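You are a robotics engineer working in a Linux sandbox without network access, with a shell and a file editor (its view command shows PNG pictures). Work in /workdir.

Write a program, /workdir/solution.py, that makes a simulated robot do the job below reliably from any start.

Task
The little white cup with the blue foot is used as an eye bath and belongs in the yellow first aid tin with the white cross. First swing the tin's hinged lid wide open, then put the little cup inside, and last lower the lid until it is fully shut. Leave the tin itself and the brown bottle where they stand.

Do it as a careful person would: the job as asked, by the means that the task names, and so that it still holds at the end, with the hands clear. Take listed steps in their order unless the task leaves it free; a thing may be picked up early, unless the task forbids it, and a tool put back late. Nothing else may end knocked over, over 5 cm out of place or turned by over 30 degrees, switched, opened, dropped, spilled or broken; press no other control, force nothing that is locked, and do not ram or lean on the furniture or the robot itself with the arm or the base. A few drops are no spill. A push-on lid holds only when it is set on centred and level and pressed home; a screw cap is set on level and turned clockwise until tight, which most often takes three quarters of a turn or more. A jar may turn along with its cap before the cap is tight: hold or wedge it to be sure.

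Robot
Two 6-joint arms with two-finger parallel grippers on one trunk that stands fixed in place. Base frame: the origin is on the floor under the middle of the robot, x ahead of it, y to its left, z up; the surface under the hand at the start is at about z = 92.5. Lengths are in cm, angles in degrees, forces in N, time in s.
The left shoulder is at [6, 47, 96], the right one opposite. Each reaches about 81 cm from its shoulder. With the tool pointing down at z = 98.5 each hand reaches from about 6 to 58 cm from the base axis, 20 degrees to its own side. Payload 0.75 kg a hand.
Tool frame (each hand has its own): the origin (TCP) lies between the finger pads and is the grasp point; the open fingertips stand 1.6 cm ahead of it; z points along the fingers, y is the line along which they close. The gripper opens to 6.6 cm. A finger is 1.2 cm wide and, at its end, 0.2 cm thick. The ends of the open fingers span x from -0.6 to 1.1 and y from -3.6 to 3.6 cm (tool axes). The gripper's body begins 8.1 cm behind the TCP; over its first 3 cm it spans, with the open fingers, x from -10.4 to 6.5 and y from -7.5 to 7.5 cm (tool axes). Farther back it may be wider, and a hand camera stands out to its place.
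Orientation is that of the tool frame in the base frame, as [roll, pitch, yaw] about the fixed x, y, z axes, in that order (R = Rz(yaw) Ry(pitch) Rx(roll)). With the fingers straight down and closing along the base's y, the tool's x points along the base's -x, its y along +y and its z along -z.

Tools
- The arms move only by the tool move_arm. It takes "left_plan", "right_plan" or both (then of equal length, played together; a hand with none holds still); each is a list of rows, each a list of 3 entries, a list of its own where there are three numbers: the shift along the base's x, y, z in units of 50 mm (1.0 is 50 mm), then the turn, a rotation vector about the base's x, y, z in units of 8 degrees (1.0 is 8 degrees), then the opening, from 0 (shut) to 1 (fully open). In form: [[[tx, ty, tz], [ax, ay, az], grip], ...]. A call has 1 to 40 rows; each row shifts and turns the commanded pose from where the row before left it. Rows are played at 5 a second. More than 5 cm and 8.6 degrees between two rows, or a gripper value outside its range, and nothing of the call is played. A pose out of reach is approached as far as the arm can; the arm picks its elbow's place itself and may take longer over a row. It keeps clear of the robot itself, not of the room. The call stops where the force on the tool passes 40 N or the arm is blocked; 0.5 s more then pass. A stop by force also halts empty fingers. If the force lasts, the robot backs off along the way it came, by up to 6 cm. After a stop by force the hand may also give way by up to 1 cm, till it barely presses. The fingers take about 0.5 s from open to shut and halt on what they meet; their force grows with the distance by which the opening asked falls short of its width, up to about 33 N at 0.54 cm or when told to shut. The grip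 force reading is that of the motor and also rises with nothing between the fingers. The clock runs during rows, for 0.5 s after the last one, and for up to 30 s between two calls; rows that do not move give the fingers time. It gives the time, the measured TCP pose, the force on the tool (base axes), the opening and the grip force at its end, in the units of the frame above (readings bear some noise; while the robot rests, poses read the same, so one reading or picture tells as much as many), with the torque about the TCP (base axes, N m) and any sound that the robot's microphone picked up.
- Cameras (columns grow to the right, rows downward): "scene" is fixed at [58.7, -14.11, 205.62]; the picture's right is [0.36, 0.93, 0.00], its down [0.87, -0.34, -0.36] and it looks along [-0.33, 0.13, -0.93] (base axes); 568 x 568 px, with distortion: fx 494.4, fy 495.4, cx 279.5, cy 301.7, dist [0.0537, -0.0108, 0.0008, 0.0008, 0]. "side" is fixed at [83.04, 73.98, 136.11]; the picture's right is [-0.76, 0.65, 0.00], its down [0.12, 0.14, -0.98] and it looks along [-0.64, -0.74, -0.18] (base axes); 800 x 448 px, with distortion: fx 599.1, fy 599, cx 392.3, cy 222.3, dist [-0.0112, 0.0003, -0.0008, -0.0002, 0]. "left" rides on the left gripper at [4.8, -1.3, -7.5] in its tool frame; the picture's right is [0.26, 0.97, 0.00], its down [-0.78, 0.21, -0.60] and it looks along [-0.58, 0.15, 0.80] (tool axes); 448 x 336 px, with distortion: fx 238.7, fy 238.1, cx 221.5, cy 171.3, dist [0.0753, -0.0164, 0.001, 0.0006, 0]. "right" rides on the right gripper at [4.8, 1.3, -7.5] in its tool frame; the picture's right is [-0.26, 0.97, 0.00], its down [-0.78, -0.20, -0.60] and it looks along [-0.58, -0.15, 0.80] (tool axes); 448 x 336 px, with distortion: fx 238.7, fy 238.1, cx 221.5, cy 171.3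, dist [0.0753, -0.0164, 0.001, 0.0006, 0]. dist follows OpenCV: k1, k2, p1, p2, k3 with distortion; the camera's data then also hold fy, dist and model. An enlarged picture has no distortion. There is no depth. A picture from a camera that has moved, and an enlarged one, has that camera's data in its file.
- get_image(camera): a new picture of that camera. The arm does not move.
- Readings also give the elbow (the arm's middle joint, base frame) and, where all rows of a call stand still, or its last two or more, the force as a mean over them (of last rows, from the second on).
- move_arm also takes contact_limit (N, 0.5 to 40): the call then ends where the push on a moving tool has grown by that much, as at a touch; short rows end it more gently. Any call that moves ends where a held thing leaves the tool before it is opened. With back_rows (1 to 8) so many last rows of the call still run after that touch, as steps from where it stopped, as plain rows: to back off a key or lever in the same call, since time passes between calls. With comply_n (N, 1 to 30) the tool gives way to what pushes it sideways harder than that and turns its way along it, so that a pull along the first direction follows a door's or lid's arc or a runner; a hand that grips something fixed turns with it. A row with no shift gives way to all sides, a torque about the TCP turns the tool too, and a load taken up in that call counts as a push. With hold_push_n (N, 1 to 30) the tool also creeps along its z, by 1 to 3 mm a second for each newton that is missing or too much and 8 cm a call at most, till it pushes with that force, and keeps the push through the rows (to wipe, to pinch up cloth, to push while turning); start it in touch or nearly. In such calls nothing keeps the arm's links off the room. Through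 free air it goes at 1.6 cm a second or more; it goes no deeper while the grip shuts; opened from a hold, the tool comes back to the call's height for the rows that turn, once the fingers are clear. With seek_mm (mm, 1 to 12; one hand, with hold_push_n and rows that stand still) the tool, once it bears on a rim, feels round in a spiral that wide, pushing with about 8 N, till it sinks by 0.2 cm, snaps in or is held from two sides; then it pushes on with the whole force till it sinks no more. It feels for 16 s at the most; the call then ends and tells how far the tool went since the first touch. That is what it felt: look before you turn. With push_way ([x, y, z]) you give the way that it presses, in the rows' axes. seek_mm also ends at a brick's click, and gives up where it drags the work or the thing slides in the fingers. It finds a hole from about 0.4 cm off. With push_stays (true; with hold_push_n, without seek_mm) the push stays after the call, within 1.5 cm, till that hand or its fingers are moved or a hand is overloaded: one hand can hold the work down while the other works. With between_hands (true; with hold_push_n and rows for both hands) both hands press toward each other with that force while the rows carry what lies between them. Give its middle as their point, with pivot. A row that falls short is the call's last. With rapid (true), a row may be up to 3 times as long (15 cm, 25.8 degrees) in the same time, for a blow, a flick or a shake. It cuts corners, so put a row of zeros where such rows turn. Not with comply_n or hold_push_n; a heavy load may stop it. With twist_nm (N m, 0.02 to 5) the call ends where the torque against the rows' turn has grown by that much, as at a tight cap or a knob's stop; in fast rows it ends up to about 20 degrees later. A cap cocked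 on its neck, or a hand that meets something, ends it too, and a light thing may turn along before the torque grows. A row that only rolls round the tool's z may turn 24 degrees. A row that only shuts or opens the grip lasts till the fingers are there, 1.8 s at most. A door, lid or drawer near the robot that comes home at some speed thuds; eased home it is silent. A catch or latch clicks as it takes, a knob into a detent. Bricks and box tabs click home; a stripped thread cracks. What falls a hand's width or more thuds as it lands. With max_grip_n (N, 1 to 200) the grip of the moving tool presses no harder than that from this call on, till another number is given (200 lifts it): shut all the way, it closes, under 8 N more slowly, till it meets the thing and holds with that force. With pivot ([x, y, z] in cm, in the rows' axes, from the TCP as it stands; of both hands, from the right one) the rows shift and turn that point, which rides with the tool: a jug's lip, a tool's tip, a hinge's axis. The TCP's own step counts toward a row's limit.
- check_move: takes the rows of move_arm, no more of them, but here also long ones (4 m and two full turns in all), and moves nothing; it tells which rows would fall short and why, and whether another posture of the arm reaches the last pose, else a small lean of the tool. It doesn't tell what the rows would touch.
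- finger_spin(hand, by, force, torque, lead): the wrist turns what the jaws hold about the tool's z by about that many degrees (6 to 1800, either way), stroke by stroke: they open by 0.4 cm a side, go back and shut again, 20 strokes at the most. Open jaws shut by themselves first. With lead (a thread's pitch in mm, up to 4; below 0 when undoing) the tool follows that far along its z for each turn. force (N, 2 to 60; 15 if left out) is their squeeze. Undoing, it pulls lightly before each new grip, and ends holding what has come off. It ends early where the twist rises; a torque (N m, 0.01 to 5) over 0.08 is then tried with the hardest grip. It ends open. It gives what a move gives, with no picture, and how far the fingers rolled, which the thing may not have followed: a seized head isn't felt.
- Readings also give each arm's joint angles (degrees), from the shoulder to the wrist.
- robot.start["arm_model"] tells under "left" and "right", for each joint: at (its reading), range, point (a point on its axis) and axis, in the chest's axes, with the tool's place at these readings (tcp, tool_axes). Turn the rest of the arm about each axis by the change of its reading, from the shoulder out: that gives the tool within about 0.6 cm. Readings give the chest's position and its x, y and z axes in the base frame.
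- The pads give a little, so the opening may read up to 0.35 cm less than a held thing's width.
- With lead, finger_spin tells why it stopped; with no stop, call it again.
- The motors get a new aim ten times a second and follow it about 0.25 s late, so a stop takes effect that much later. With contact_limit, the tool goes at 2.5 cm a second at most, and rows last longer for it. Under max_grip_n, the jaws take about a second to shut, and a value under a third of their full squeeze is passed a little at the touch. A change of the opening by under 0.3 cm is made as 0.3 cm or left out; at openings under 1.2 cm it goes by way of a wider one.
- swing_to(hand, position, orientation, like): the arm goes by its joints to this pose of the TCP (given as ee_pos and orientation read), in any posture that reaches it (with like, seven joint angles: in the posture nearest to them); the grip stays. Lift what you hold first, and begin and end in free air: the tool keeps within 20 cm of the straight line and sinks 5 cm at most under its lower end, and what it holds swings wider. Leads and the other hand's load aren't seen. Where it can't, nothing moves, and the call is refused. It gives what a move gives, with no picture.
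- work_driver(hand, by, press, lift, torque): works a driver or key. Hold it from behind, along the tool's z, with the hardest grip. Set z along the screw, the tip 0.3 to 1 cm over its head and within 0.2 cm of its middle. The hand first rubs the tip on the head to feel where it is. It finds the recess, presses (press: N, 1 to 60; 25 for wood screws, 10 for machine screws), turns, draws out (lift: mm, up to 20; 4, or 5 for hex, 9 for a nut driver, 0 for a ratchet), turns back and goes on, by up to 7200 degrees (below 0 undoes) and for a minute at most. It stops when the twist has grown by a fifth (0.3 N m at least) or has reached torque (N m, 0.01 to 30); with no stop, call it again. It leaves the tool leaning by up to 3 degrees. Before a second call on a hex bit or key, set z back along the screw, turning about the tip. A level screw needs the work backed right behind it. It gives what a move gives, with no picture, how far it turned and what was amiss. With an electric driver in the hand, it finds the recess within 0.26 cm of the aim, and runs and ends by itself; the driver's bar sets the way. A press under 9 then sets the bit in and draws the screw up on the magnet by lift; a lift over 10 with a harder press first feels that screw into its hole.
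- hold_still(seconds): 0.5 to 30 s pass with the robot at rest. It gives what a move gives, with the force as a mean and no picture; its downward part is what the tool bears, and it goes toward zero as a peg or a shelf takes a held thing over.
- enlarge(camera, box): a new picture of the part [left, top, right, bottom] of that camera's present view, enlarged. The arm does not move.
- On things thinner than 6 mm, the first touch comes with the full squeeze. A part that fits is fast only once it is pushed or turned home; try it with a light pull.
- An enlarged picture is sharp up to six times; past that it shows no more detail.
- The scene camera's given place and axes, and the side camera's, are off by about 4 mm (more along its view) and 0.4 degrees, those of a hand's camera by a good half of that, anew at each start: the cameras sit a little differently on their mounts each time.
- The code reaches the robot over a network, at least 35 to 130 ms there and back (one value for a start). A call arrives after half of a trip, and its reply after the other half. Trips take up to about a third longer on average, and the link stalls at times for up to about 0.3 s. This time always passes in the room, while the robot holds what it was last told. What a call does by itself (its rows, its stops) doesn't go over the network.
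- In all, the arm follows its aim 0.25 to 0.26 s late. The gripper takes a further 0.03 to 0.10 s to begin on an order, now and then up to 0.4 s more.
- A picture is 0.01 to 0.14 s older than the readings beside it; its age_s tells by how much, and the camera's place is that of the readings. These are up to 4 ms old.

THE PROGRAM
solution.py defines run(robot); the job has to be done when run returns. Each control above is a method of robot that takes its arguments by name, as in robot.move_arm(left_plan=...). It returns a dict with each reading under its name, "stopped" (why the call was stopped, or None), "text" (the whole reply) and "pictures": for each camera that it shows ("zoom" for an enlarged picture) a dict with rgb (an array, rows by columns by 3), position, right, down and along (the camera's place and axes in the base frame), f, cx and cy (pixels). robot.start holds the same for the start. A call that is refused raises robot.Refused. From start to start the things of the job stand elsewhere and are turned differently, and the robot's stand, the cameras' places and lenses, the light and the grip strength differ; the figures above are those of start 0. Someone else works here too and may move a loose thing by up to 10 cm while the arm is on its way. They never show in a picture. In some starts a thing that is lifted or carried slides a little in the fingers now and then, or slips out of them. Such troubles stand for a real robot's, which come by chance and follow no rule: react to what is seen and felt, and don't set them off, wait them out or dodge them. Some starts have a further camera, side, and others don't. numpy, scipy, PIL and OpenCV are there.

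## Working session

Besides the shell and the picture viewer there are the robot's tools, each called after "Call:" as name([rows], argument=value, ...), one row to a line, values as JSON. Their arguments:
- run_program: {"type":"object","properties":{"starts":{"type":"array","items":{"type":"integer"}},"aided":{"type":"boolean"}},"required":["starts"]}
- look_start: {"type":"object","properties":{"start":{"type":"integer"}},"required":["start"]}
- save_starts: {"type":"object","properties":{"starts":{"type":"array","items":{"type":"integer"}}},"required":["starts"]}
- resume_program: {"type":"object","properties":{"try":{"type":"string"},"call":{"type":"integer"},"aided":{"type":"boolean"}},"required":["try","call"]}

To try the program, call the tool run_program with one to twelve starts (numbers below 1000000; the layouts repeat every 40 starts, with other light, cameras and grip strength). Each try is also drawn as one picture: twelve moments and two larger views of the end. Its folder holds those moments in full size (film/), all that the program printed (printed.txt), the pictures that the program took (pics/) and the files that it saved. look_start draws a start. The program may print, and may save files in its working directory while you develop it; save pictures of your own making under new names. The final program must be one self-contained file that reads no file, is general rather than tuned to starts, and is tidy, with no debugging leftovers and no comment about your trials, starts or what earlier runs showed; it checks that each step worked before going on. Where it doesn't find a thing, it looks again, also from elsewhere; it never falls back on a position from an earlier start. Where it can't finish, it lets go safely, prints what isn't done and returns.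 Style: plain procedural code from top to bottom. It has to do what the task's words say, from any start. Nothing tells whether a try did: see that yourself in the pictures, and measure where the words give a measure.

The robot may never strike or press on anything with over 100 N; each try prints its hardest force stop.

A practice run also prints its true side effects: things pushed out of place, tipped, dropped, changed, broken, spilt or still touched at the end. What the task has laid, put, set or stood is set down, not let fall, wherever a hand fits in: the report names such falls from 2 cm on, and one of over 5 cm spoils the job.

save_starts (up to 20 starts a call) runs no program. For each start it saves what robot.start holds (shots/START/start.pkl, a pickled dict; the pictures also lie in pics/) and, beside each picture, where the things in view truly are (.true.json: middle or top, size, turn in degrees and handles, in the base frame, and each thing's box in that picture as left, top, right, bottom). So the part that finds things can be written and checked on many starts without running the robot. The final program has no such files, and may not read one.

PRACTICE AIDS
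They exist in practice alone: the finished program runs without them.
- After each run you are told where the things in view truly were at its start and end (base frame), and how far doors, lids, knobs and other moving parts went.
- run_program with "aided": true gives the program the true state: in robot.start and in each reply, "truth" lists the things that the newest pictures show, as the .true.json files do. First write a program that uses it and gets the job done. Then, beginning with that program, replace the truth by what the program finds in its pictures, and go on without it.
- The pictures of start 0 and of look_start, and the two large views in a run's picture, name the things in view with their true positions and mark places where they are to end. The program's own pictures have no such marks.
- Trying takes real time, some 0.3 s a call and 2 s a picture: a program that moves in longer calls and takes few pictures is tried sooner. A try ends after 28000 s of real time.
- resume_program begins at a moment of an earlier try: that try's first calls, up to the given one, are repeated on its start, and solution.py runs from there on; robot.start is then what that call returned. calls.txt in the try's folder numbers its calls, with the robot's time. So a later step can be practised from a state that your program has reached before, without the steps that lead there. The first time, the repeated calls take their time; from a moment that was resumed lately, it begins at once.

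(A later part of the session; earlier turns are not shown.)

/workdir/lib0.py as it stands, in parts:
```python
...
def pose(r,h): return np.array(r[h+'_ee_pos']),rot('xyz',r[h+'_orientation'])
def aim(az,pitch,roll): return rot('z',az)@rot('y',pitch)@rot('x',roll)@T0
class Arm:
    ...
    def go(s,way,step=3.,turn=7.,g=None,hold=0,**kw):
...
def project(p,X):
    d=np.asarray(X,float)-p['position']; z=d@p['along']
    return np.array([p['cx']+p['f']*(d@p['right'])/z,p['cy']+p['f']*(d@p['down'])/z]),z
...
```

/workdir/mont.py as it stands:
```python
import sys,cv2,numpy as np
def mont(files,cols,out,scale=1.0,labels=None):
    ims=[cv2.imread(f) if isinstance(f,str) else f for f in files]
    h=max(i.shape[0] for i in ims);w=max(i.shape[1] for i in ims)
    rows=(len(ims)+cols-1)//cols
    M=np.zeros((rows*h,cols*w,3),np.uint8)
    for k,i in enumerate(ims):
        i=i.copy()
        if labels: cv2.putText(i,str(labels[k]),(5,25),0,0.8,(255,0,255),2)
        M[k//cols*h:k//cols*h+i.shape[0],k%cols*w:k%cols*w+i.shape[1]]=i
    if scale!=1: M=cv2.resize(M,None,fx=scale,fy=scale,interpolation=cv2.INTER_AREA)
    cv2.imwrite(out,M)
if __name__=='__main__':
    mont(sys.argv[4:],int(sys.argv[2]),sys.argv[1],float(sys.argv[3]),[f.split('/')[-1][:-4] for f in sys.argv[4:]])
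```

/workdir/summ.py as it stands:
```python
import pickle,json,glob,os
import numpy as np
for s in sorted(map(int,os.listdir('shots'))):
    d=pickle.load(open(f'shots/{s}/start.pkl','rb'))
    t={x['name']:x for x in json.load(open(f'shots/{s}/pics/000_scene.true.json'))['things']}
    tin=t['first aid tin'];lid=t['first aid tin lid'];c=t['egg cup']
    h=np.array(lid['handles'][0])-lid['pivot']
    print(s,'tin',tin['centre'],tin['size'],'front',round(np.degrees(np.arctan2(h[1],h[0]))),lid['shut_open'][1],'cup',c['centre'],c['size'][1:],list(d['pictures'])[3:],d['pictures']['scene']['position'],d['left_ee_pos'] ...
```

View /workdir/v/a.png

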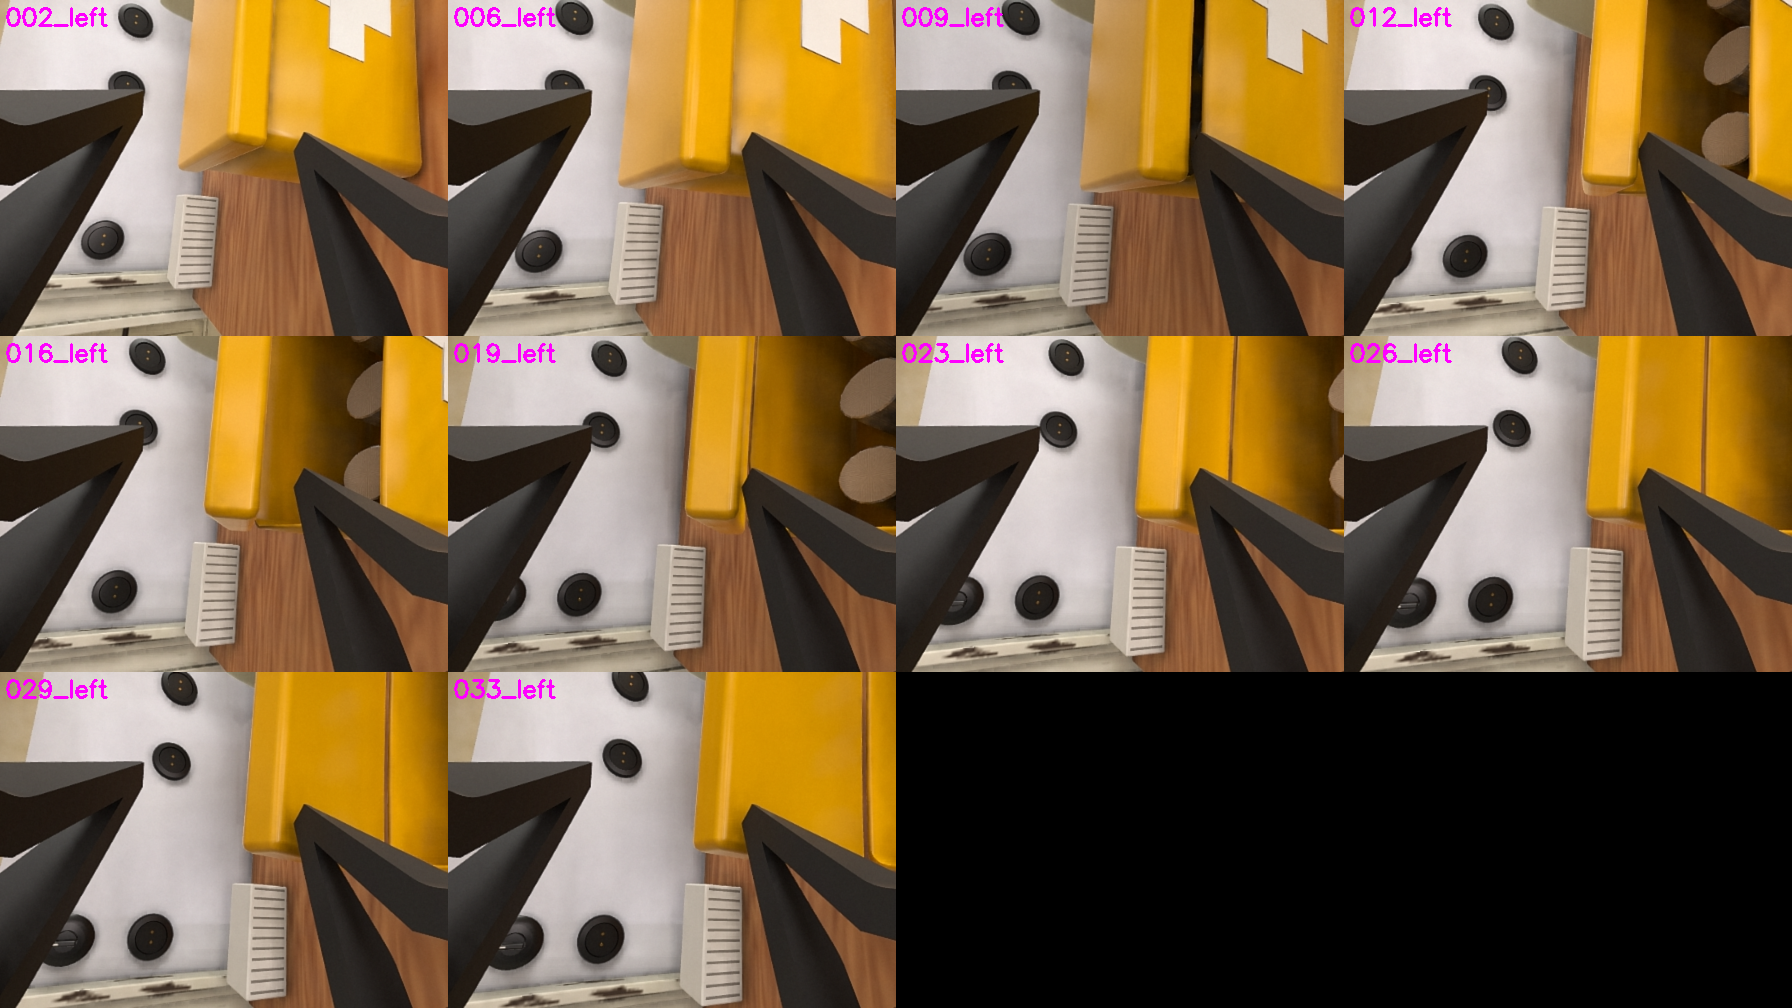

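View /workdir/v/b.png

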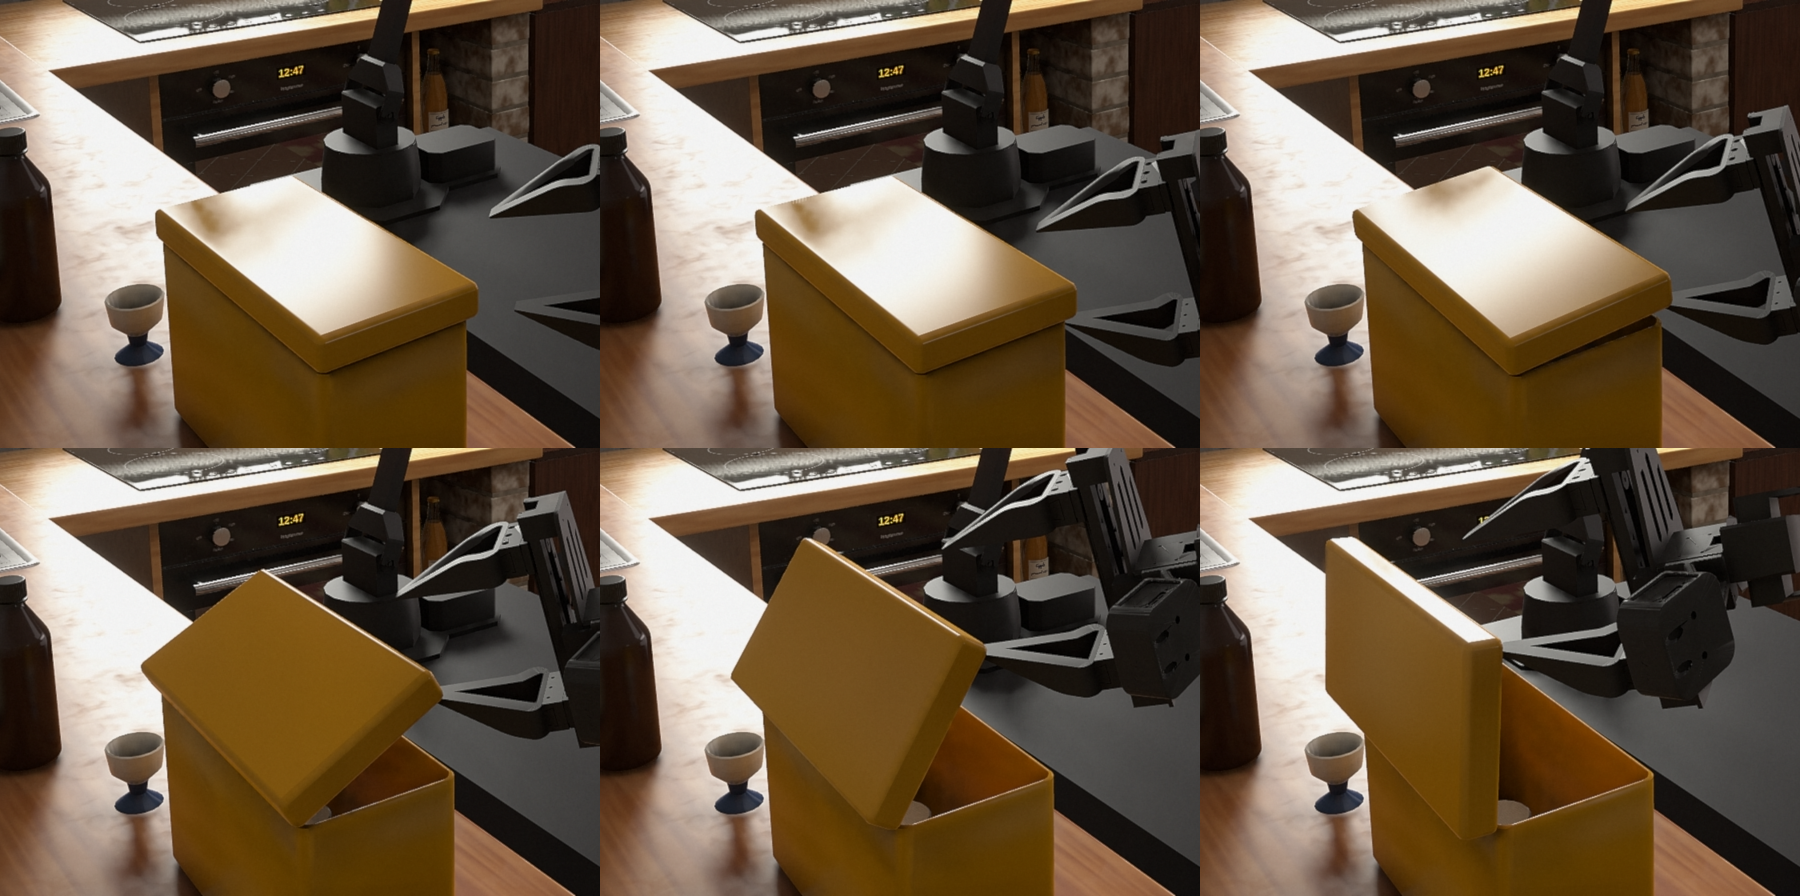

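```bash
cd /workdir; cat lib0.py > solution.py; cat >> solution.py <<'E'
def run(robot):
    A=Arm(robot,'left')
    A.go([(A.p+[2.5,0,0],A.R)],step=.7,hold=2)
    A.go([(A.p+[-8,3,5],A.R),(np.array([43,16,122.]),aim(0,90,0))],hold=2)
    r=robot.get_image(camera='left')
    A.go([(np.array([46,13,114.]),aim(0,80,0))],hold=2)
    r=robot.get_image(camera='left')
    A.go([(np.array([40,30,125.]),aim(0,80,0))],hold=2)
    s=robot.get_image(camera='scene')
    p=s['pictures']['scene'];(u,v),z=project(p,[48,12.7,106]);r=17*p['f']/z
    z=robot.enlarge(camera='scene',box=[int(u-r),int(v-r),int(u+r),int(v+r)])
    for t in z['truth']:print(t)
E
```

```text
(no output)
```

Call:
resume_program(try="runs/005_start19", call=28, aided=true)

```text
start 19: the program ran to its end; ended at 33 s after 8 calls; force stops 0; side effects: none; picture: runs/006_start19/film.png
truly, at the start (base frame, cm): first aid tin lid middle [47.0, 12.6, 107.8], turned to -0.0 degrees (shut 0.0, open 100.0); egg cup middle [51.7, -8.9, 95.1], turned 92.0 degrees; first aid tin middle [47.1, 12.6, 99.5], turned -89.0 degrees; medicine bottle middle [57.0, -22.7, 101.0], turned -90.0 degrees
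truly, at the end (base frame, cm): first aid tin lid middle [55.4, 12.4, 112.0], turned to 99.2 degrees (shut 0.0, open 100.0); egg cup middle [51.7, -8.9, 95.1], turned 92.0 degrees; first aid tin middle [47.8, 12.7, 99.5], turned -92.0 degrees; bandage roll middle [48.1, 19.7, 96.4]; bandage roll middle [47.8, 12.7, 96.4]; medicine bottle middle [57.0, -22.7, 101.0], turned -90.0 degrees; bandage roll middle [47.5, 5.7, 96.4]
truly, parts that move: first aid tin lid turns from 0 (shut) to 100 (open) degrees: -0 at the start, -0 to 99.2 on the way, 99.2 at the end
t 25.8 cmd [ 54.54  23.25 119.64] err [-0.04 -0.07  0.02] [0. 0. 0.] q [-14.3   2.4  88.8 -65.   37.7 -19.9] F [-17.0, 3.1, -8.4] w 6.59 [] []
t 28.9 cmd [ 43.  16. 122.] err [1.4 3.5 1.1] [-23.5  -8.   10.9] q [-29.6  28.6  14.8 -15.8 115.3 -50.2] F [-3.4, 3.3, -1.3] w 6.59 [] []
t 30.8 cmd [ 46.  13. 114.] err [ 1.9   3.24 -0.63] [-23.7  -6.7   7. ] q [-33.4  15.6  59.6  -7.9  77.6 -42.7] F [21.7, -13.9, 13.1] w 6.59 [] []
t 33.4 cmd [ 40.  30. 125.] err [2.31 3.13 0.07] [-24.2  -6.4   7.1] q [-12.1   0.   56.4 -17.7 100.1 -28.2] F [0.3, -1.6, -10.5] w 6.59 [] []
{'name': 'first aid tin lid', 'centre': [55.4, 12.4, 112.0], 'handles': [[56.0, 12.4, 117.8]], 'moves': 'turns', 'axis': [0.04, 1.0, 0.0], 'pivot': [53.3, 12.5, 106.6], 'now': 99.2, 'shut_open': [0.0, 100.0]}
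{'name': 'egg cup', 'centre': [51.7, -8.9, 95.1], 'size': [4.8, 4.8, 5.2], 'yaw': 92.0, 'tilt': 0, 'foot_top_z': [92.5, 97.7]}
{'name': 'first aid tin', 'centre': [47.8, 12.7, 99.5], 'size': [24.0, 11.0, 14.0], 'yaw': -92.0, 'tilt': 0, 'foot_top_z': [92.5, 106.5]}
{'name': 'bandage roll', 'centre': [48.1, 19.7, 96.4], 'corners': [[50.2, 19.6, 94.3], [48.2, 21.9, 95.0], [45.9, 19.8, 98.5], [48.0, 17.6, 98.5]], 'top_z': 99.9}
{'name': 'bandage roll', 'centre': [47.8, 12.7, 96.4], 'corners': [[50.0, 12.7, 94.3], [47.9, 14.9, 95.0], [45.6, 12.8, 98.5], [47.7, 10.6, 98.5]], 'top_z': 99.9}
{'name': 'medicine bottle', 'centre': [57.0, -22.7, 101.0], 'size': [6.0, 6.0, 17.0], 'yaw': -90.0, 'tilt': 0, 'foot_top_z': [92.5, 109.5]}
{'name': 'bandage roll', 'centre': [47.5, 5.7, 96.4], 'corners': [[49.7, 5.7, 94.3], [47.6, 7.9, 95.0], [45.3, 5.8, 98.5], [47.4, 3.6, 98.5]], 'top_z': 99.9}
```

```bash
cd /workdir; cat runs/006_start19/calls.txt | tail -8; cd runs/006_start19/pics; ls | tail -8 | tr '\n' ' '; python3 ../../../mont.py ../../../v/a.png 3 1.2 $(ls 0*_left.png | tail -n 2) $(ls *zoom.png | tail -1)
```

```text
29 25.8 s move_arm
30 28.9 s move_arm
31 29.0 s get_image
32 30.8 s move_arm
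33 30.8 s get_image
34 33.4 s move_arm
35 33.4 s get_image
36 33.5 s enlarge
036_left.json 036_left.png 039_left.json 039_left.png 041_scene.json 041_scene.png 042_zoom.json 042_zoom.png 
```

View /workdir/v/a.png

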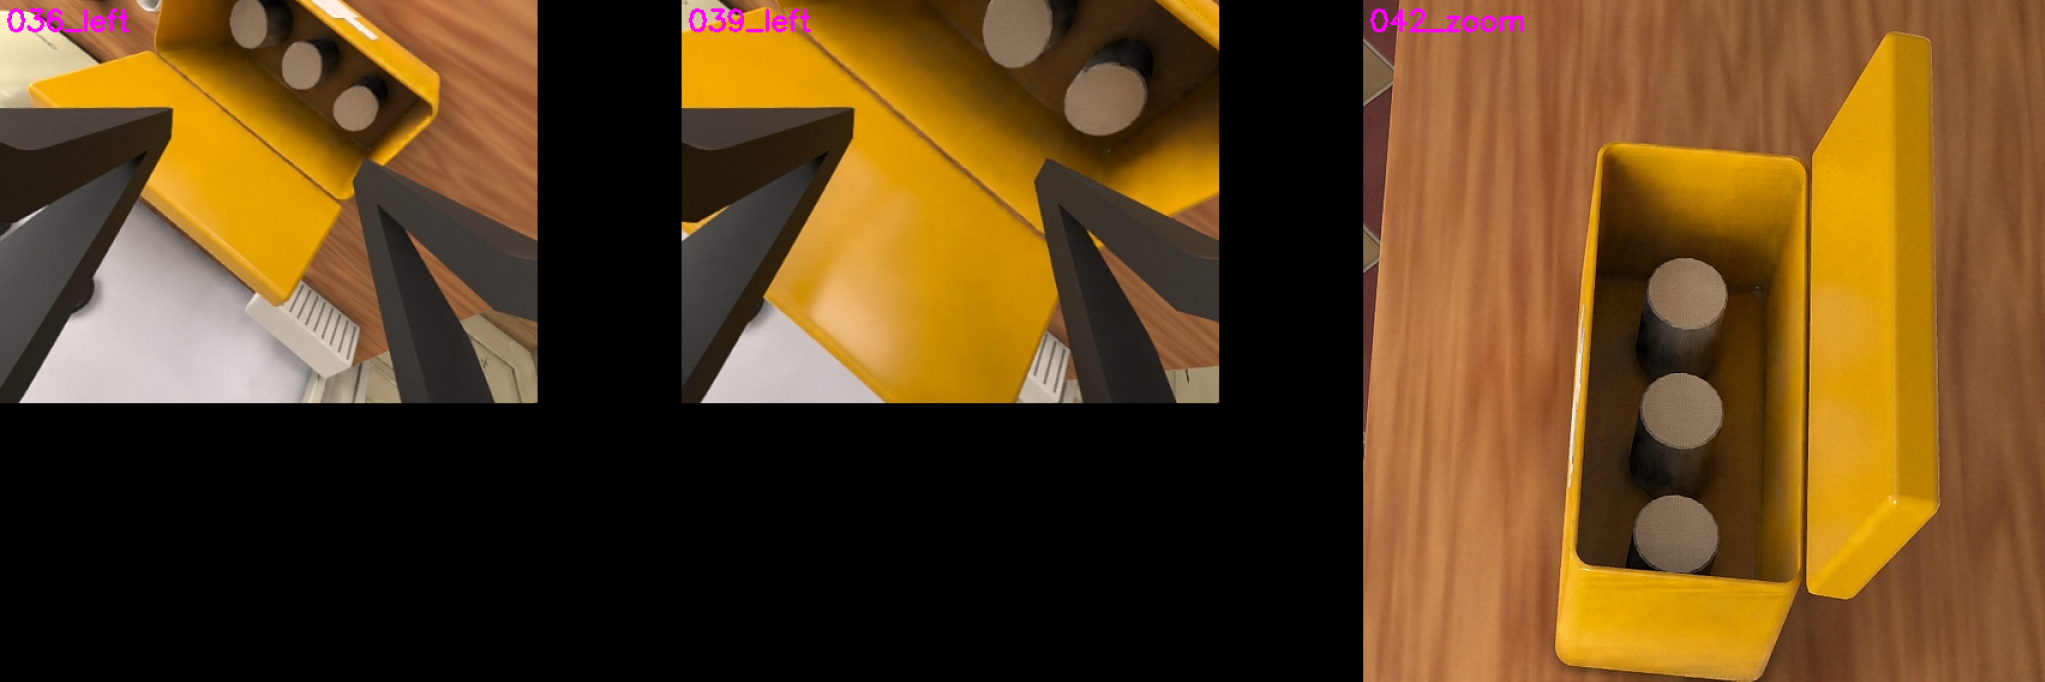

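Call:
save_starts(starts=[40,41,42,43,44,45,46,47,48,49,50,51,52,53,54,55,56,57,58,59])

```text
shots/40: start.pkl, pics/000_scene.true.json, pics/000_right.true.json, pics/000_left.true.json, pics/000_side.true.json
shots/41: start.pkl, pics/000_scene.true.json, pics/000_right.true.json, pics/000_left.true.json, pics/000_side.true.json
shots/42: start.pkl, pics/000_scene.true.json, pics/000_right.true.json, pics/000_left.true.json, pics/000_side.true.json
shots/43: start.pkl, pics/000_scene.true.json, pics/000_right.true.json, pics/000_left.true.json, pics/000_side.true.json
shots/44: start.pkl, pics/000_scene.true.json, pics/000_right.true.json, pics/000_left.true.json, pics/000_side.true.json
shots/45: start.pkl, pics/000_scene.true.json, pics/000_right.true.json, pics/000_left.true.json, pics/000_side.true.json
shots/46: start.pkl, pics/000_scene.true.json, pics/000_right.true.json, pics/000_left.true.json, pics/000_side.true.json
shots/47: start.pkl, pics/000_scene.true.json, pics/000_right.true.json, pics/000_left.true.json, pics/000_side.true.json
shots/48: start.pkl, pics/000_scene.true.json, pics/000_right.true.json, pics/000_left.true.json, pics/000_side.true.json
shots/49: start.pkl, pics/000_scene.true.json, pics/000_right.true.json, pics/000_left.true.json, pics/000_side.true.json
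shots/50: start.pkl, pics/000_scene.true.json, pics/000_right.true.json, pics/000_left.true.json, pics/000_side.true.json
shots/51: start.pkl, pics/000_scene.true.json, pics/000_right.true.json, pics/000_left.true.json, pics/000_side.true.json
shots/52: start.pkl, pics/000_scene.true.json, pics/000_right.true.json, pics/000_left.true.json, pics/000_side.true.json
shots/53: start.pkl, pics/000_scene.true.json, pics/000_right.true.json, pics/000_left.true.json, pics/000_side.true.json
shots/54: start.pkl, pics/000_scene.true.json, pics/000_right.true.json, pics/000_left.true.json, pics/000_side.true.json
shots/55: start.pkl, pics/000_scene.true.json, pics/000_right.true.json, pics/000_left.true.json, pics/000_side.true.json
shots/56: start.pkl, pics/000_scene.true.json, pics/000_right.true.json, pics/000_left.true.json, pics/000_side.true.json
shots/57: start.pkl, pics/000_scene.true.json, pics/000_right.true.json, pics/000_left.true.json, pics/000_side.true.json
shots/58: start.pkl, pics/000_scene.true.json, pics/000_right.true.json, pics/000_left.true.json, pics/000_side.true.json
shots/59: start.pkl, pics/000_scene.true.json, pics/000_right.true.json, pics/000_left.true.json, pics/000_side.true.json
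```

```bash
cd /workdir
python3 summ.py | tail -20 | cut -c1-200 | head -6; python3 -c "
from dev import *
from mont import mont
L=[]
for s in (3,11,34,20,47,54):
    im=cv2.imread(f'shots/{s}/pics/000_scene.png');b,g,r=im.astype(np.float32).transpose(2,0,1)
    L.append(im);L.append(cv2.applyColorMap(np.clip((g-b)/(r+12)*320,0,255).astype(np.uint8),cv2.COLORMAP_TURBO));L.append(cv2.applyColorMap(np.clip(b/(r+12)*220,0,255).astype(np.uint8),cv2.COLORMAP_TURBO))
mont(L,6,'v/a.png',0.55)
"
```

```text
40 tin [34.2, 10.1, 99.5] [24.0, 11.0, 14.0] front 17 100.0 cup [51.6, -8.5, 95.1] [4.8, 5.2] ['side'] [ 11.39  -0.45 208.96] [30.06, 47.0, 115.81] 96.0 [('toaster lever', [71.0, -38.9]), ('medicine b
41 tin [55.7, 13.0, 99.5] [24.0, 11.0, 14.0] front -123 100.0 cup [48.7, -6.2, 95.1] [4.8, 5.2] ['side'] [ 43.05  15.72 212.57] [30.03, 46.99, 115.86] 96.0 []
42 tin [39.6, 14.5, 99.5] [24.0, 11.0, 14.0] front -42 100.0 cup [34.3, -14.9, 95.1] [4.8, 5.2] ['side'] [ 50.51  -9.92 208.28] [30.04, 46.98, 115.78] 96.01 [('medicine bottle', [54.0, -15.0])]
43 tin [37.8, 17.5, 99.5] [24.0, 11.0, 14.0] front -150 100.0 cup [42.2, -11.0, 95.1] [4.8, 5.2] ['side'] [ 64.    -7.33 203.47] [30.01, 46.97, 115.84] 96.01 [('dishwasher start button', [30.0, -27.7]
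44 tin [41.6, 5.6, 99.5] [24.0, 11.0, 14.0] front -59 100.0 cup [36.6, -25.6, 95.1] [4.8, 5.2] ['side'] [ 26.99  15.25 209.43] [30.04, 47.02, 115.85] 96.01 [('medicine bottle', [47.7, -30.0])]
45 tin [43.1, 5.9, 99.5] [24.0, 11.0, 14.0] front -7 100.0 cup [30.1, -30.8, 95.1] [4.8, 5.2] ['side'] [  6.14   4.18 208.23] [30.02, 47.05, 115.82] 96.0 [('medicine bottle', [52.0, -29.6])]
```

View /workdir/v/a.png

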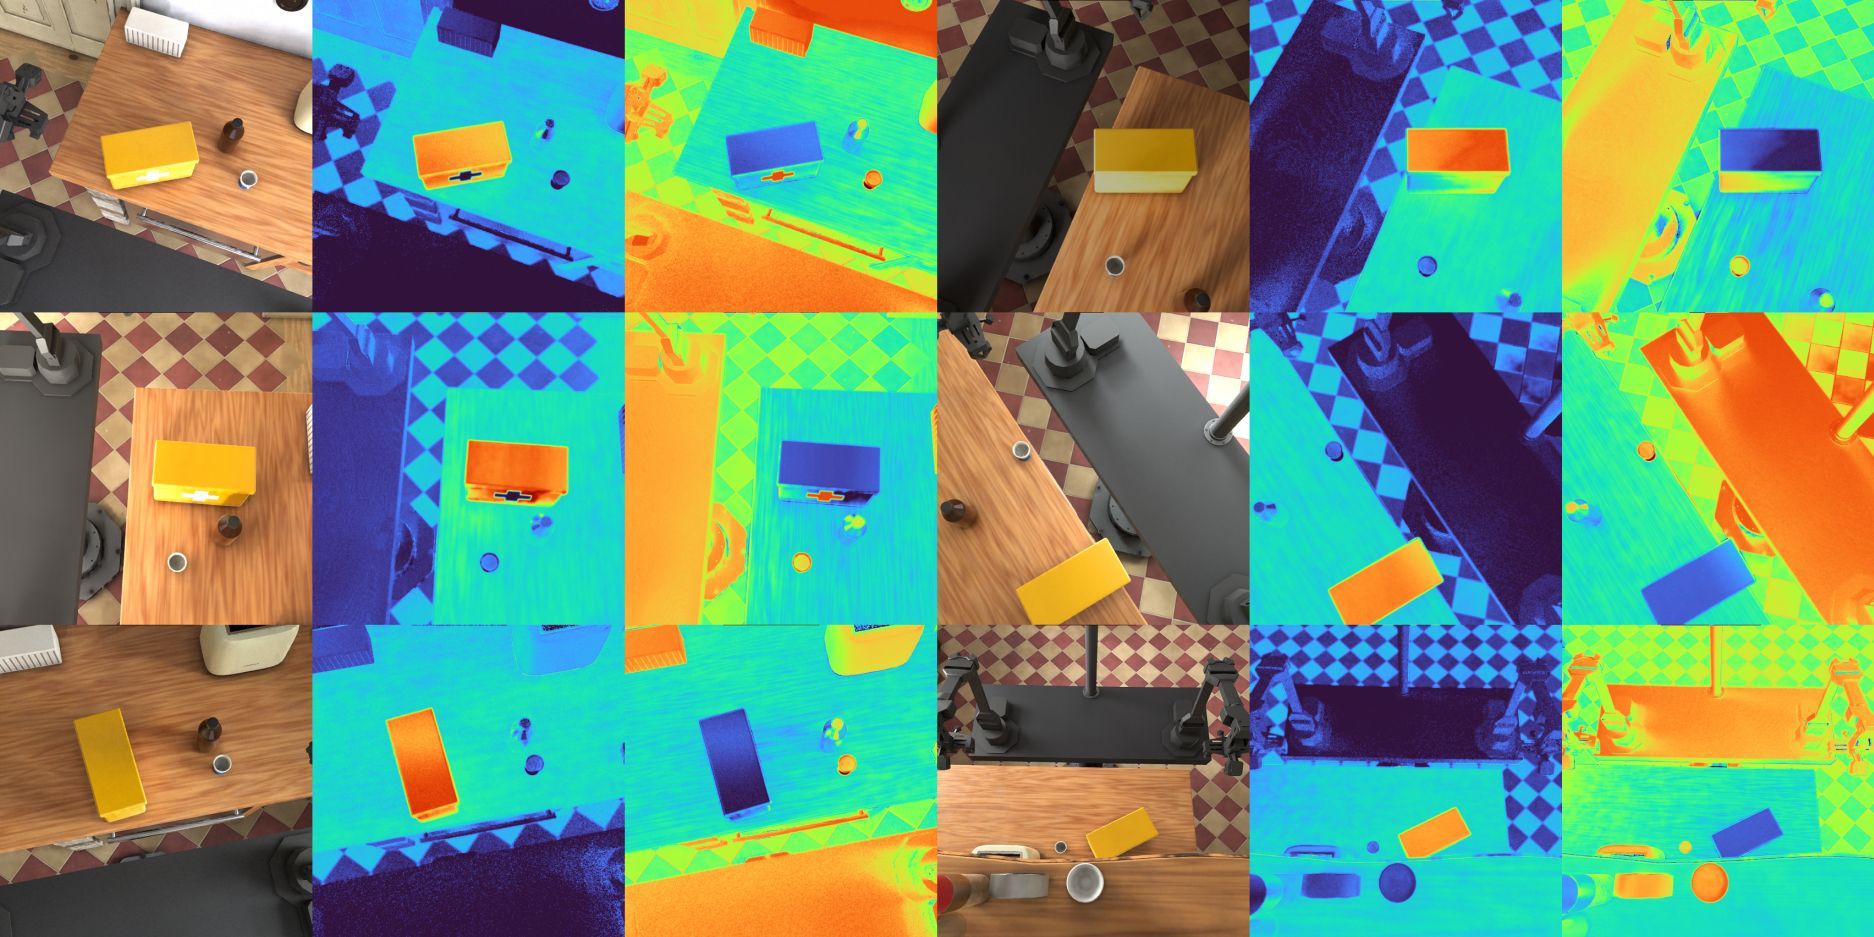

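```bash
cd /workdir; mkdir -p parts; cat > parts/a_head.py <<'E'
"""Open the first aid tin, stand the little cup in it and shut the lid again.

Lengths are in cm and angles in degrees. The tin's frame has its origin under the middle of the tin,
x toward the side with the cross, y along the hinge and z up.
"""
import itertools

import cv2
import numpy as np
from scipy.spatial.transform import Rotation

HANDS = ("left", "right")
UP = np.array([0.0, 0.0, 1.0])
COUNTER = 92.5

# The arms
SHOULDER = {"left": np.array([6.0, 47.0, 96.0]), "right": np.array([6.0, -47.0, 96.0])}
UPPER_ARM = np.array([5.955, 0.0, 30.0])
FOREARM = 30.0
WRIST_TO_TCP = 19.97
LONGEST_REACH = 60.0
JOINT_LOW = np.array([-150.0, -70.0, 15.0, -165.0, 16.0, -168.0])
JOINT_HIGH = np.array([150.0, 67.0, 165.0, 165.0, 120.0, 168.0])
LEVEL_TOOL = np.array([[0.0, 0.0, 1.0], [0.0, 1.0, 0.0], [-1.0, 0.0, 0.0]])

# The gripper. A finger's cross sections: z, least and greatest x, inner and outer y beyond the gap.
FULL_GAP = 6.6
FINGER = np.array([[1.6, -0.35, 0.85, 0.0, 0.15],
                   [-2.3, -1.8, 2.0, 0.2, 2.1],
                   [-4.5, -2.7, 2.7, 0.3, 2.6],
                   [-7.2, -2.0, 2.0, 0.4, 2.6]])

# The tin, as boxes in its frame, and the bandage rolls that stand in it
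BODY = np.array([[-5.5, -12.0, 0.0], [5.5, 12.0, 14.0]])
LID = np.array([[-5.6, -12.15, 14.1], [6.3, 12.15, 16.1]])
HINGE = np.array([-5.5, 0.0, 14.1])
CROSS_HEIGHT, CROSS_ARM, CROSS_BAR = 7.2, 4.5, 1.5
ROLL_TOPS = np.array([[0.0, -7.0, 7.4], [0.0, 0.0, 7.4], [0.0, 7.0, 7.4]])
ROLL_RADIUS = 2.2
ROUNDING = [1.0, 0.4, 0.4]

# The cup (bowl, stem, foot) and the bottle (body, cap), as radius and height
CUP = [[(2.4, 5.2), (2.17, 3.2), (0.9, 2.1)], [(0.9, 2.1), (0.7, 1.0)], [(0.7, 1.0), (2.0, 0.0)]]
CUP_RADIUS, CUP_HEIGHT = 2.4, 5.2
BOTTLE = [[(3.0, 0.0), (3.0, 11.5), (1.3, 14.8)], [(1.45, 14.8), (1.45, 17.0)]]


class Unfinished(Exception):
    """A step could not be done."""


# ---------------------------------------------------------------- geometry

def turn(axis, angle):
    """Rotation matrices about the x, y or z axis, for one angle or an array of them."""
    angle = np.radians(np.asarray(angle, float))
    k = "xyz".index(axis)
    i, j = (k + 1) % 3, (k + 2) % 3
    matrix = np.zeros(angle.shape + (3, 3))
    matrix[..., k, k] = 1.0
    matrix[..., i, i] = matrix[..., j, j] = np.cos(angle)
    matrix[..., j, i] = np.sin(angle)
    matrix[..., i, j] = -np.sin(angle)
    return matrix


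def turn_by(vector):
    return Rotation.from_rotvec(vector, degrees=True).as_matrix()


def turn_between(first, second):
    return Rotation.from_matrix(second @ first.T).as_rotvec(degrees=True)


def aim(heading, pitch, roll):
    """Tool axes for fingers that point along a heading, pitched down and rolled."""
    return turn("z", heading) @ turn("y", pitch) @ turn("x", roll) @ LEVEL_TOOL


def length(vectors):
    return np.sqrt(np.sum(np.square(vectors), axis=-1))


def grid(*axes):
    return np.array(list(itertools.product(*axes)), float)


def box_distance(points, box):
    """Distance from a box, below zero inside it."""
    beyond = np.maximum(box[0] - points, points - box[1])
    return length(np.maximum(beyond, 0.0)) + np.minimum(beyond.max(axis=-1), 0.0)


def from_tin(tin, points):
    """Base coordinates of points in the frame of a tin that stands at (x, y, yaw)."""
    return np.asarray(points, float) @ turn("z", tin[2]).T + [tin[0], tin[1], COUNTER]


def into_tin(tin, points):
    return (points - np.array([tin[0], tin[1], COUNTER])) @ turn("z", tin[2])


def swung(points, angle):
    """Points of the shut lid (tin frame) when the lid stands open by the angle."""
    return (np.asarray(points, float) - HINGE) @ turn("y", -angle).T + HINGE


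def rounded_box(box, corner, edge):
    """Vertices of a box with rounded upright corners and rounded top and bottom edges."""
    points = []
    for sx, sy, sz in itertools.product((0, 1), repeat=3):
        sign = np.array([sx, sy, sz]) * 2 - 1
        centre = box[[sx, sy, sz], [0, 1, 2]] - sign * [corner, corner, edge]
        for around, rise in np.radians(grid((0, 30, 60, 90), (0, 45, 90))):
            radius = corner - edge * (1 - np.cos(rise))
            points.append(centre + sign * [radius * np.cos(around), radius * np.sin(around), edge * np.sin(rise)])
    return np.array(points)


def turned_shape(profile):
    """Vertices of the solid that a list of (radius, height) sweeps about the z axis."""
    around = np.radians(np.arange(0, 360, 15))
    return np.vstack([np.c_[r * np.cos(around), r * np.sin(around), np.full(len(around), z)] for r, z in profile])


def finger_shape(side, gap, depths):
    """Corners of a finger's cross sections at these depths (tool frame); side is 1 or -1."""
    sections = [[np.interp(-z, -FINGER[:, 0], column) for column in FINGER.T] for z in depths]
    return np.array([[x, side * (gap / 2 + y), z] for z, x0, x1, y0, y1 in sections for x in (x0, x1) for y in (y0, y1)])


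E
cat > parts/c_see.py <<'E'
# ---------------------------------------------------------------- pictures

def pixels(view, points):
    """Where points show in a view, and how far ahead of the camera they lie."""
    seen = (points - view["place"]) @ view["axes"].T
    return seen[..., :2] / np.maximum(seen[..., 2:], 0.05) * view["focal"] + view["centre"], seen[..., 2]


def rays(view, spots):
    flat = (np.asarray(spots, float) - view["centre"]) / view["focal"]
    return np.concatenate([flat, np.ones(flat.shape[:-1] + (1,))], axis=-1) @ view["axes"]


def sample(image, spots, outside=0.0):
    """An image's values at an array of pixel positions."""
    flat = spots.reshape(-1, 2)
    padded = np.zeros((-(-len(flat) // 1024) * 1024 or 1024, 2), np.float32)
    padded[:len(flat)] = np.clip(flat, -9999, 9999)
    values = cv2.remap(image, padded.reshape(-1, 1024, 2), None, cv2.INTER_LINEAR, borderValue=outside)
    return values.ravel()[:len(flat)].reshape(spots.shape[:-1])


def hull(view, part):
    """Numbers of the vertices that outline a convex part in a view, and all its vertices' pixels."""
    spots, depth = pixels(view, part)
    ahead = np.flatnonzero(depth > 1.0)
    if len(ahead) < 3:
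        return ahead[:0], spots
    return ahead[cv2.convexHull(spots[ahead].astype(np.float32), returnPoints=False).ravel()], spots


def silhouette(view, parts, grow=0):
    """Mask of what convex parts cover in a view, widened by some pixels."""
    mask = np.zeros(view["light"].shape, np.uint8)
    for part in parts:
        corners, spots = hull(view, part)
        if len(corners):
            cv2.fillConvexPoly(mask, np.round(spots[corners] * 8).astype(np.int32), 1, shift=3)
    if grow:
        mask = cv2.dilate(mask, cv2.getStructuringElement(cv2.MORPH_ELLIPSE, (2 * grow + 1, 2 * grow + 1)))
    return mask.astype(np.float32)


def make_view(picture):
    """A picture freed of distortion, with its camera and the colour measures that tell things apart."""
    focal = np.array([picture["f"], picture.get("fy", picture["f"])])
    centre = np.array([picture["cx"], picture["cy"]])
    rgb = np.asarray(picture["rgb"], np.float32)
    shown = np.ones(rgb.shape[:2], np.float32)
    if picture.get("dist") is not None:
        lens = np.array([[focal[0], 0, centre[0]], [0, focal[1], centre[1]], [0, 0, 1]])
        rgb, shown = (cv2.undistort(image, lens, np.asarray(picture["dist"], float)) for image in (rgb, shown))
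    red, green, blue = cv2.split(rgb)
    bleached = np.maximum(green - blue - 1.5 * (red - green), 0)
    return {"place": np.array(picture["position"], float), "focal": focal, "centre": centre,
            "axes": np.array([picture["right"], picture["down"], picture["along"]], float),
            "light": np.log(rgb.max(axis=2) + 12),
            "yellow": np.clip((green - blue + bleached) / (red + 12), 0.15, 0.75),
            "pale": np.minimum(blue / (red + 12), 0.9),
            "blue": (blue - red) / (blue + red + 24),
            "warm": (red - blue) / (red + 12),
            "hidden": (shown < 0.99).astype(np.float32)}


def outline(view, parts):
    """Samples along the outline of a union of convex parts.

    Gives for each the numbers of the two vertices it lies between, its share of the way and its outward normal.
    """
    covered = silhouette(view, parts)
    found, first = [], 0
    for part in parts:
        corners, spots = hull(view, part)
        if len(corners) >= 3:
            start, end = corners, np.roll(corners, -1)
            edges = spots[end] - spots[start]
            way = np.r_[0, np.cumsum(length(edges))]
            at = np.arange(1.0, way[-1], 4.0)
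            k = np.searchsorted(way, at) - 1
            share = (at - way[k]) / (way[k + 1] - way[k])
            normal = np.c_[edges[k, 1], -edges[k, 0]] / length(edges[k])[:, None]
            free = sample(covered, spots[start[k]] + share[:, None] * edges[k] + 3 * normal, 1.0) < 0.5
            found.append(np.c_[first + start[k], first + end[k], share, normal][free])
        first += len(part)
    found = np.vstack(found) if found else np.zeros((0, 5))
    return found[:, 0].astype(int), found[:, 1].astype(int), found[:, 2:3], found[:, 3:]


def edge_offsets(measure, hidden, spots, normals, span):
    """How far along each normal the measure steps down, how sharply, and whether the spot can be seen."""
    steps = np.arange(-span - 3, span + 4)
    line = spots[:, None] + steps[:, None] * normals[:, None]
    values, covered = sample(measure, line), sample(hidden, line, 1.0) > 0.01
    n = 2 * span + 1
    drop = sum(w * (values[:, 3 - k:3 - k + n] - values[:, 3 + k:3 + k + n]) for k, w in ((1, 0.4), (2, 0.4), (3, 0.2)))
    drop[covered[:, :n] | covered[:, 6:]] = 0.0
    best = np.argmax(drop * np.exp(-0.5 * (steps[3:-3] / span) ** 2), axis=1).clip(1, n - 2)
    before, peak, after = (drop[np.arange(len(spots)), best + k] for k in (-1, 0, 1))
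    between = np.clip(0.5 * (after - before) / np.maximum(2 * peak - before - after, 1e-3), -1, 1)
    return best - span + between, peak, ~(covered[:, span] | covered[:, span + 6])


def fit_outlines(view, model, guess, doubt, spans):
    """Fit a model's outlines to a view, with a guess of its numbers and the doubt in each.

    model(numbers) gives layers: (convex parts, a measure that is higher on them than around them, what hides them).
    The search narrows through the spans (pixels). Gives the numbers, the share of the visible outline that
    lies on an edge, the count of those samples and the numbers' covariance.
    """
    guess, doubt = np.asarray(guess, float), np.asarray(doubt, float)
    numbers = guess.copy()
    for span in spans:
        layers = model(numbers)
        nudged = [model(numbers + 0.001 * step) for step in np.diag(doubt)]
        slopes, offsets, sharpness, visible = [], [], [], []
        for k, (parts, measure, hidden) in enumerate(layers):
            start, end, share, normals = outline(view, parts)
            corners = [pixels(view, np.vstack(other[k][0]))[0] for other in [layers] + nudged]
            spots, *moved = [c[start] * (1 - share) + c[end] * share for c in corners]
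            slopes.append(np.stack([np.sum((m - spots) * normals, axis=1) / 0.001 for m in moved], axis=1))
            for values, found in zip((offsets, sharpness, visible), edge_offsets(measure, hidden, spots, normals, span)):
                values.append(found)
        slopes, offsets, sharpness, visible = (np.concatenate(v) for v in (slopes, offsets, sharpness, visible))
        trust = visible * np.clip((sharpness - 0.05) / 0.15, 0, 1)
        away, step = (numbers - guess) / doubt, np.zeros(len(guess))
        for scale in (1.0, 0.5, 0.25, 0.2):
            noise = max(scale * span, 0.8)
            weight = trust / (1 + ((offsets - slopes @ step) / noise) ** 2) ** 2 / (6 * noise ** 2)
            knowledge = slopes.T @ (slopes * weight[:, None]) + np.eye(len(guess))
            step = np.linalg.solve(knowledge, slopes.T @ (weight * offsets) - away)
        numbers = numbers + step * doubt
    count = np.sum((trust > 0.3) & (np.abs(offsets - slopes @ step) < 1.5))
    return numbers, count / max(visible.sum(), 1), count, np.linalg.inv(knowledge) * np.outer(doubt, doubt)


E
cat > calib.py <<'E'
import sys
exec(open('parts/a_head.py').read());exec(open('parts/c_see.py').read())
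import dev,pickle,glob
from mont import mont
def draw(pic,view,layers,s=2):
    rgb=pic['rgb']
    if 'dist' in pic:
        K=np.array([[pic['f'],0,pic['cx']],[0,pic['fy'],pic['cy']],[0,0,1]]);rgb=cv2.undistort(rgb,K,np.array(pic['dist']))
    im=cv2.resize(rgb[:,:,::-1],None,fx=s,fy=s,interpolation=cv2.INTER_CUBIC)
    for parts,m,h in layers:
        a,b,t,n=outline(view,parts);c=pixels(view,np.vstack(parts))[0];sp=c[a]*(1-t)+c[b]*t
        o,pk,vis=edge_offsets(m,h,sp,n,4)
        for p,oo,k,v in zip(sp,o,pk,vis):
            col=(128,128,128) if not v else (0,255,0) if abs(oo)<1.5 and k>.095 else (255,0,255)
            cv2.circle(im,tuple((((p+.5)*s-.5)*8).astype(int)),10,col,-1,cv2.LINE_AA,3)
    return im
E
cat > cal_f.py <<'E'
from calib import *
import lib0
# nominal finger shape from the start pictures of both hand cameras
V=[]
for s in range(60):
    d=pickle.load(open(f'shots/{s}/start.pkl','rb'))
    for h in HANDS:
        v=make_view(d['pictures'][h]);p,R=lib0.pose(d,h)
        v['place']=(v['place']-p)@R;v['axes']=v['axes']@R;V.append((d['pictures'][h],v,d[h+'_gripper_width'],h))
for h in HANDS:
    print(h,np.mean([v['place'] for _,v,_,k in V if k==h],0),np.std([v['place'] for _,v,_,k in V if k==h],0),np.std([v['axes'] for _,v,_,k in V if k==h],0).max())
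print('f',np.percentile([v['focal'][0] for _,v,_,k in V],[0,50,100]),set(v['light'].shape for _,v,_,_ in V))
def mk(v,g):
    hid=np.maximum(v['hidden'],silhouette(v,[finger_shape(s,g,(-1.8,-4.5,-7)) for s in(1,-1)],6));dark=-v['light']
    return lambda n:[([finger_shape(s,g,(1.6,-2.3))+n for s in(1,-1)],dark,hid)]
N=[];L=[]
for i,(pic,v,g,h) in enumerate(V):
    m=mk(v,g);n,q,c,C=fit_outlines(v,m,[0,0,0],[.3]*3,(16,12,8,5,3,3));N.append([*n,q,c])
    if i<6:L.append(draw(pic,v,m(n),1.5))
N=np.array(N)
for k in(0,1):print(N[k::2].mean(0).round(2),N[k::2].std(0).round(2))
mont(L,3,'v/a.png')
E
python3 cal_f.py
```

```text
left [ 4.76816249 -1.25891052 -7.47905709] [0.0502254  0.04321041 0.01705901] 0.00109902873732553
right [ 4.78547633  1.2632292  -7.50098272] [0.06264032 0.05814378 0.02259025] 0.0010483245296280068
f [238.7 238.7 238.7] {(336, 448)}
[ 0.   -0.03 -0.07  0.42 29.78] [0.1  0.1  0.09 0.07 5.37]
[ 1.000e-02  0.000e+00 -8.000e-02  4.100e-01  2.913e+01] [0.11 0.09 0.08 0.07 5.28]
```

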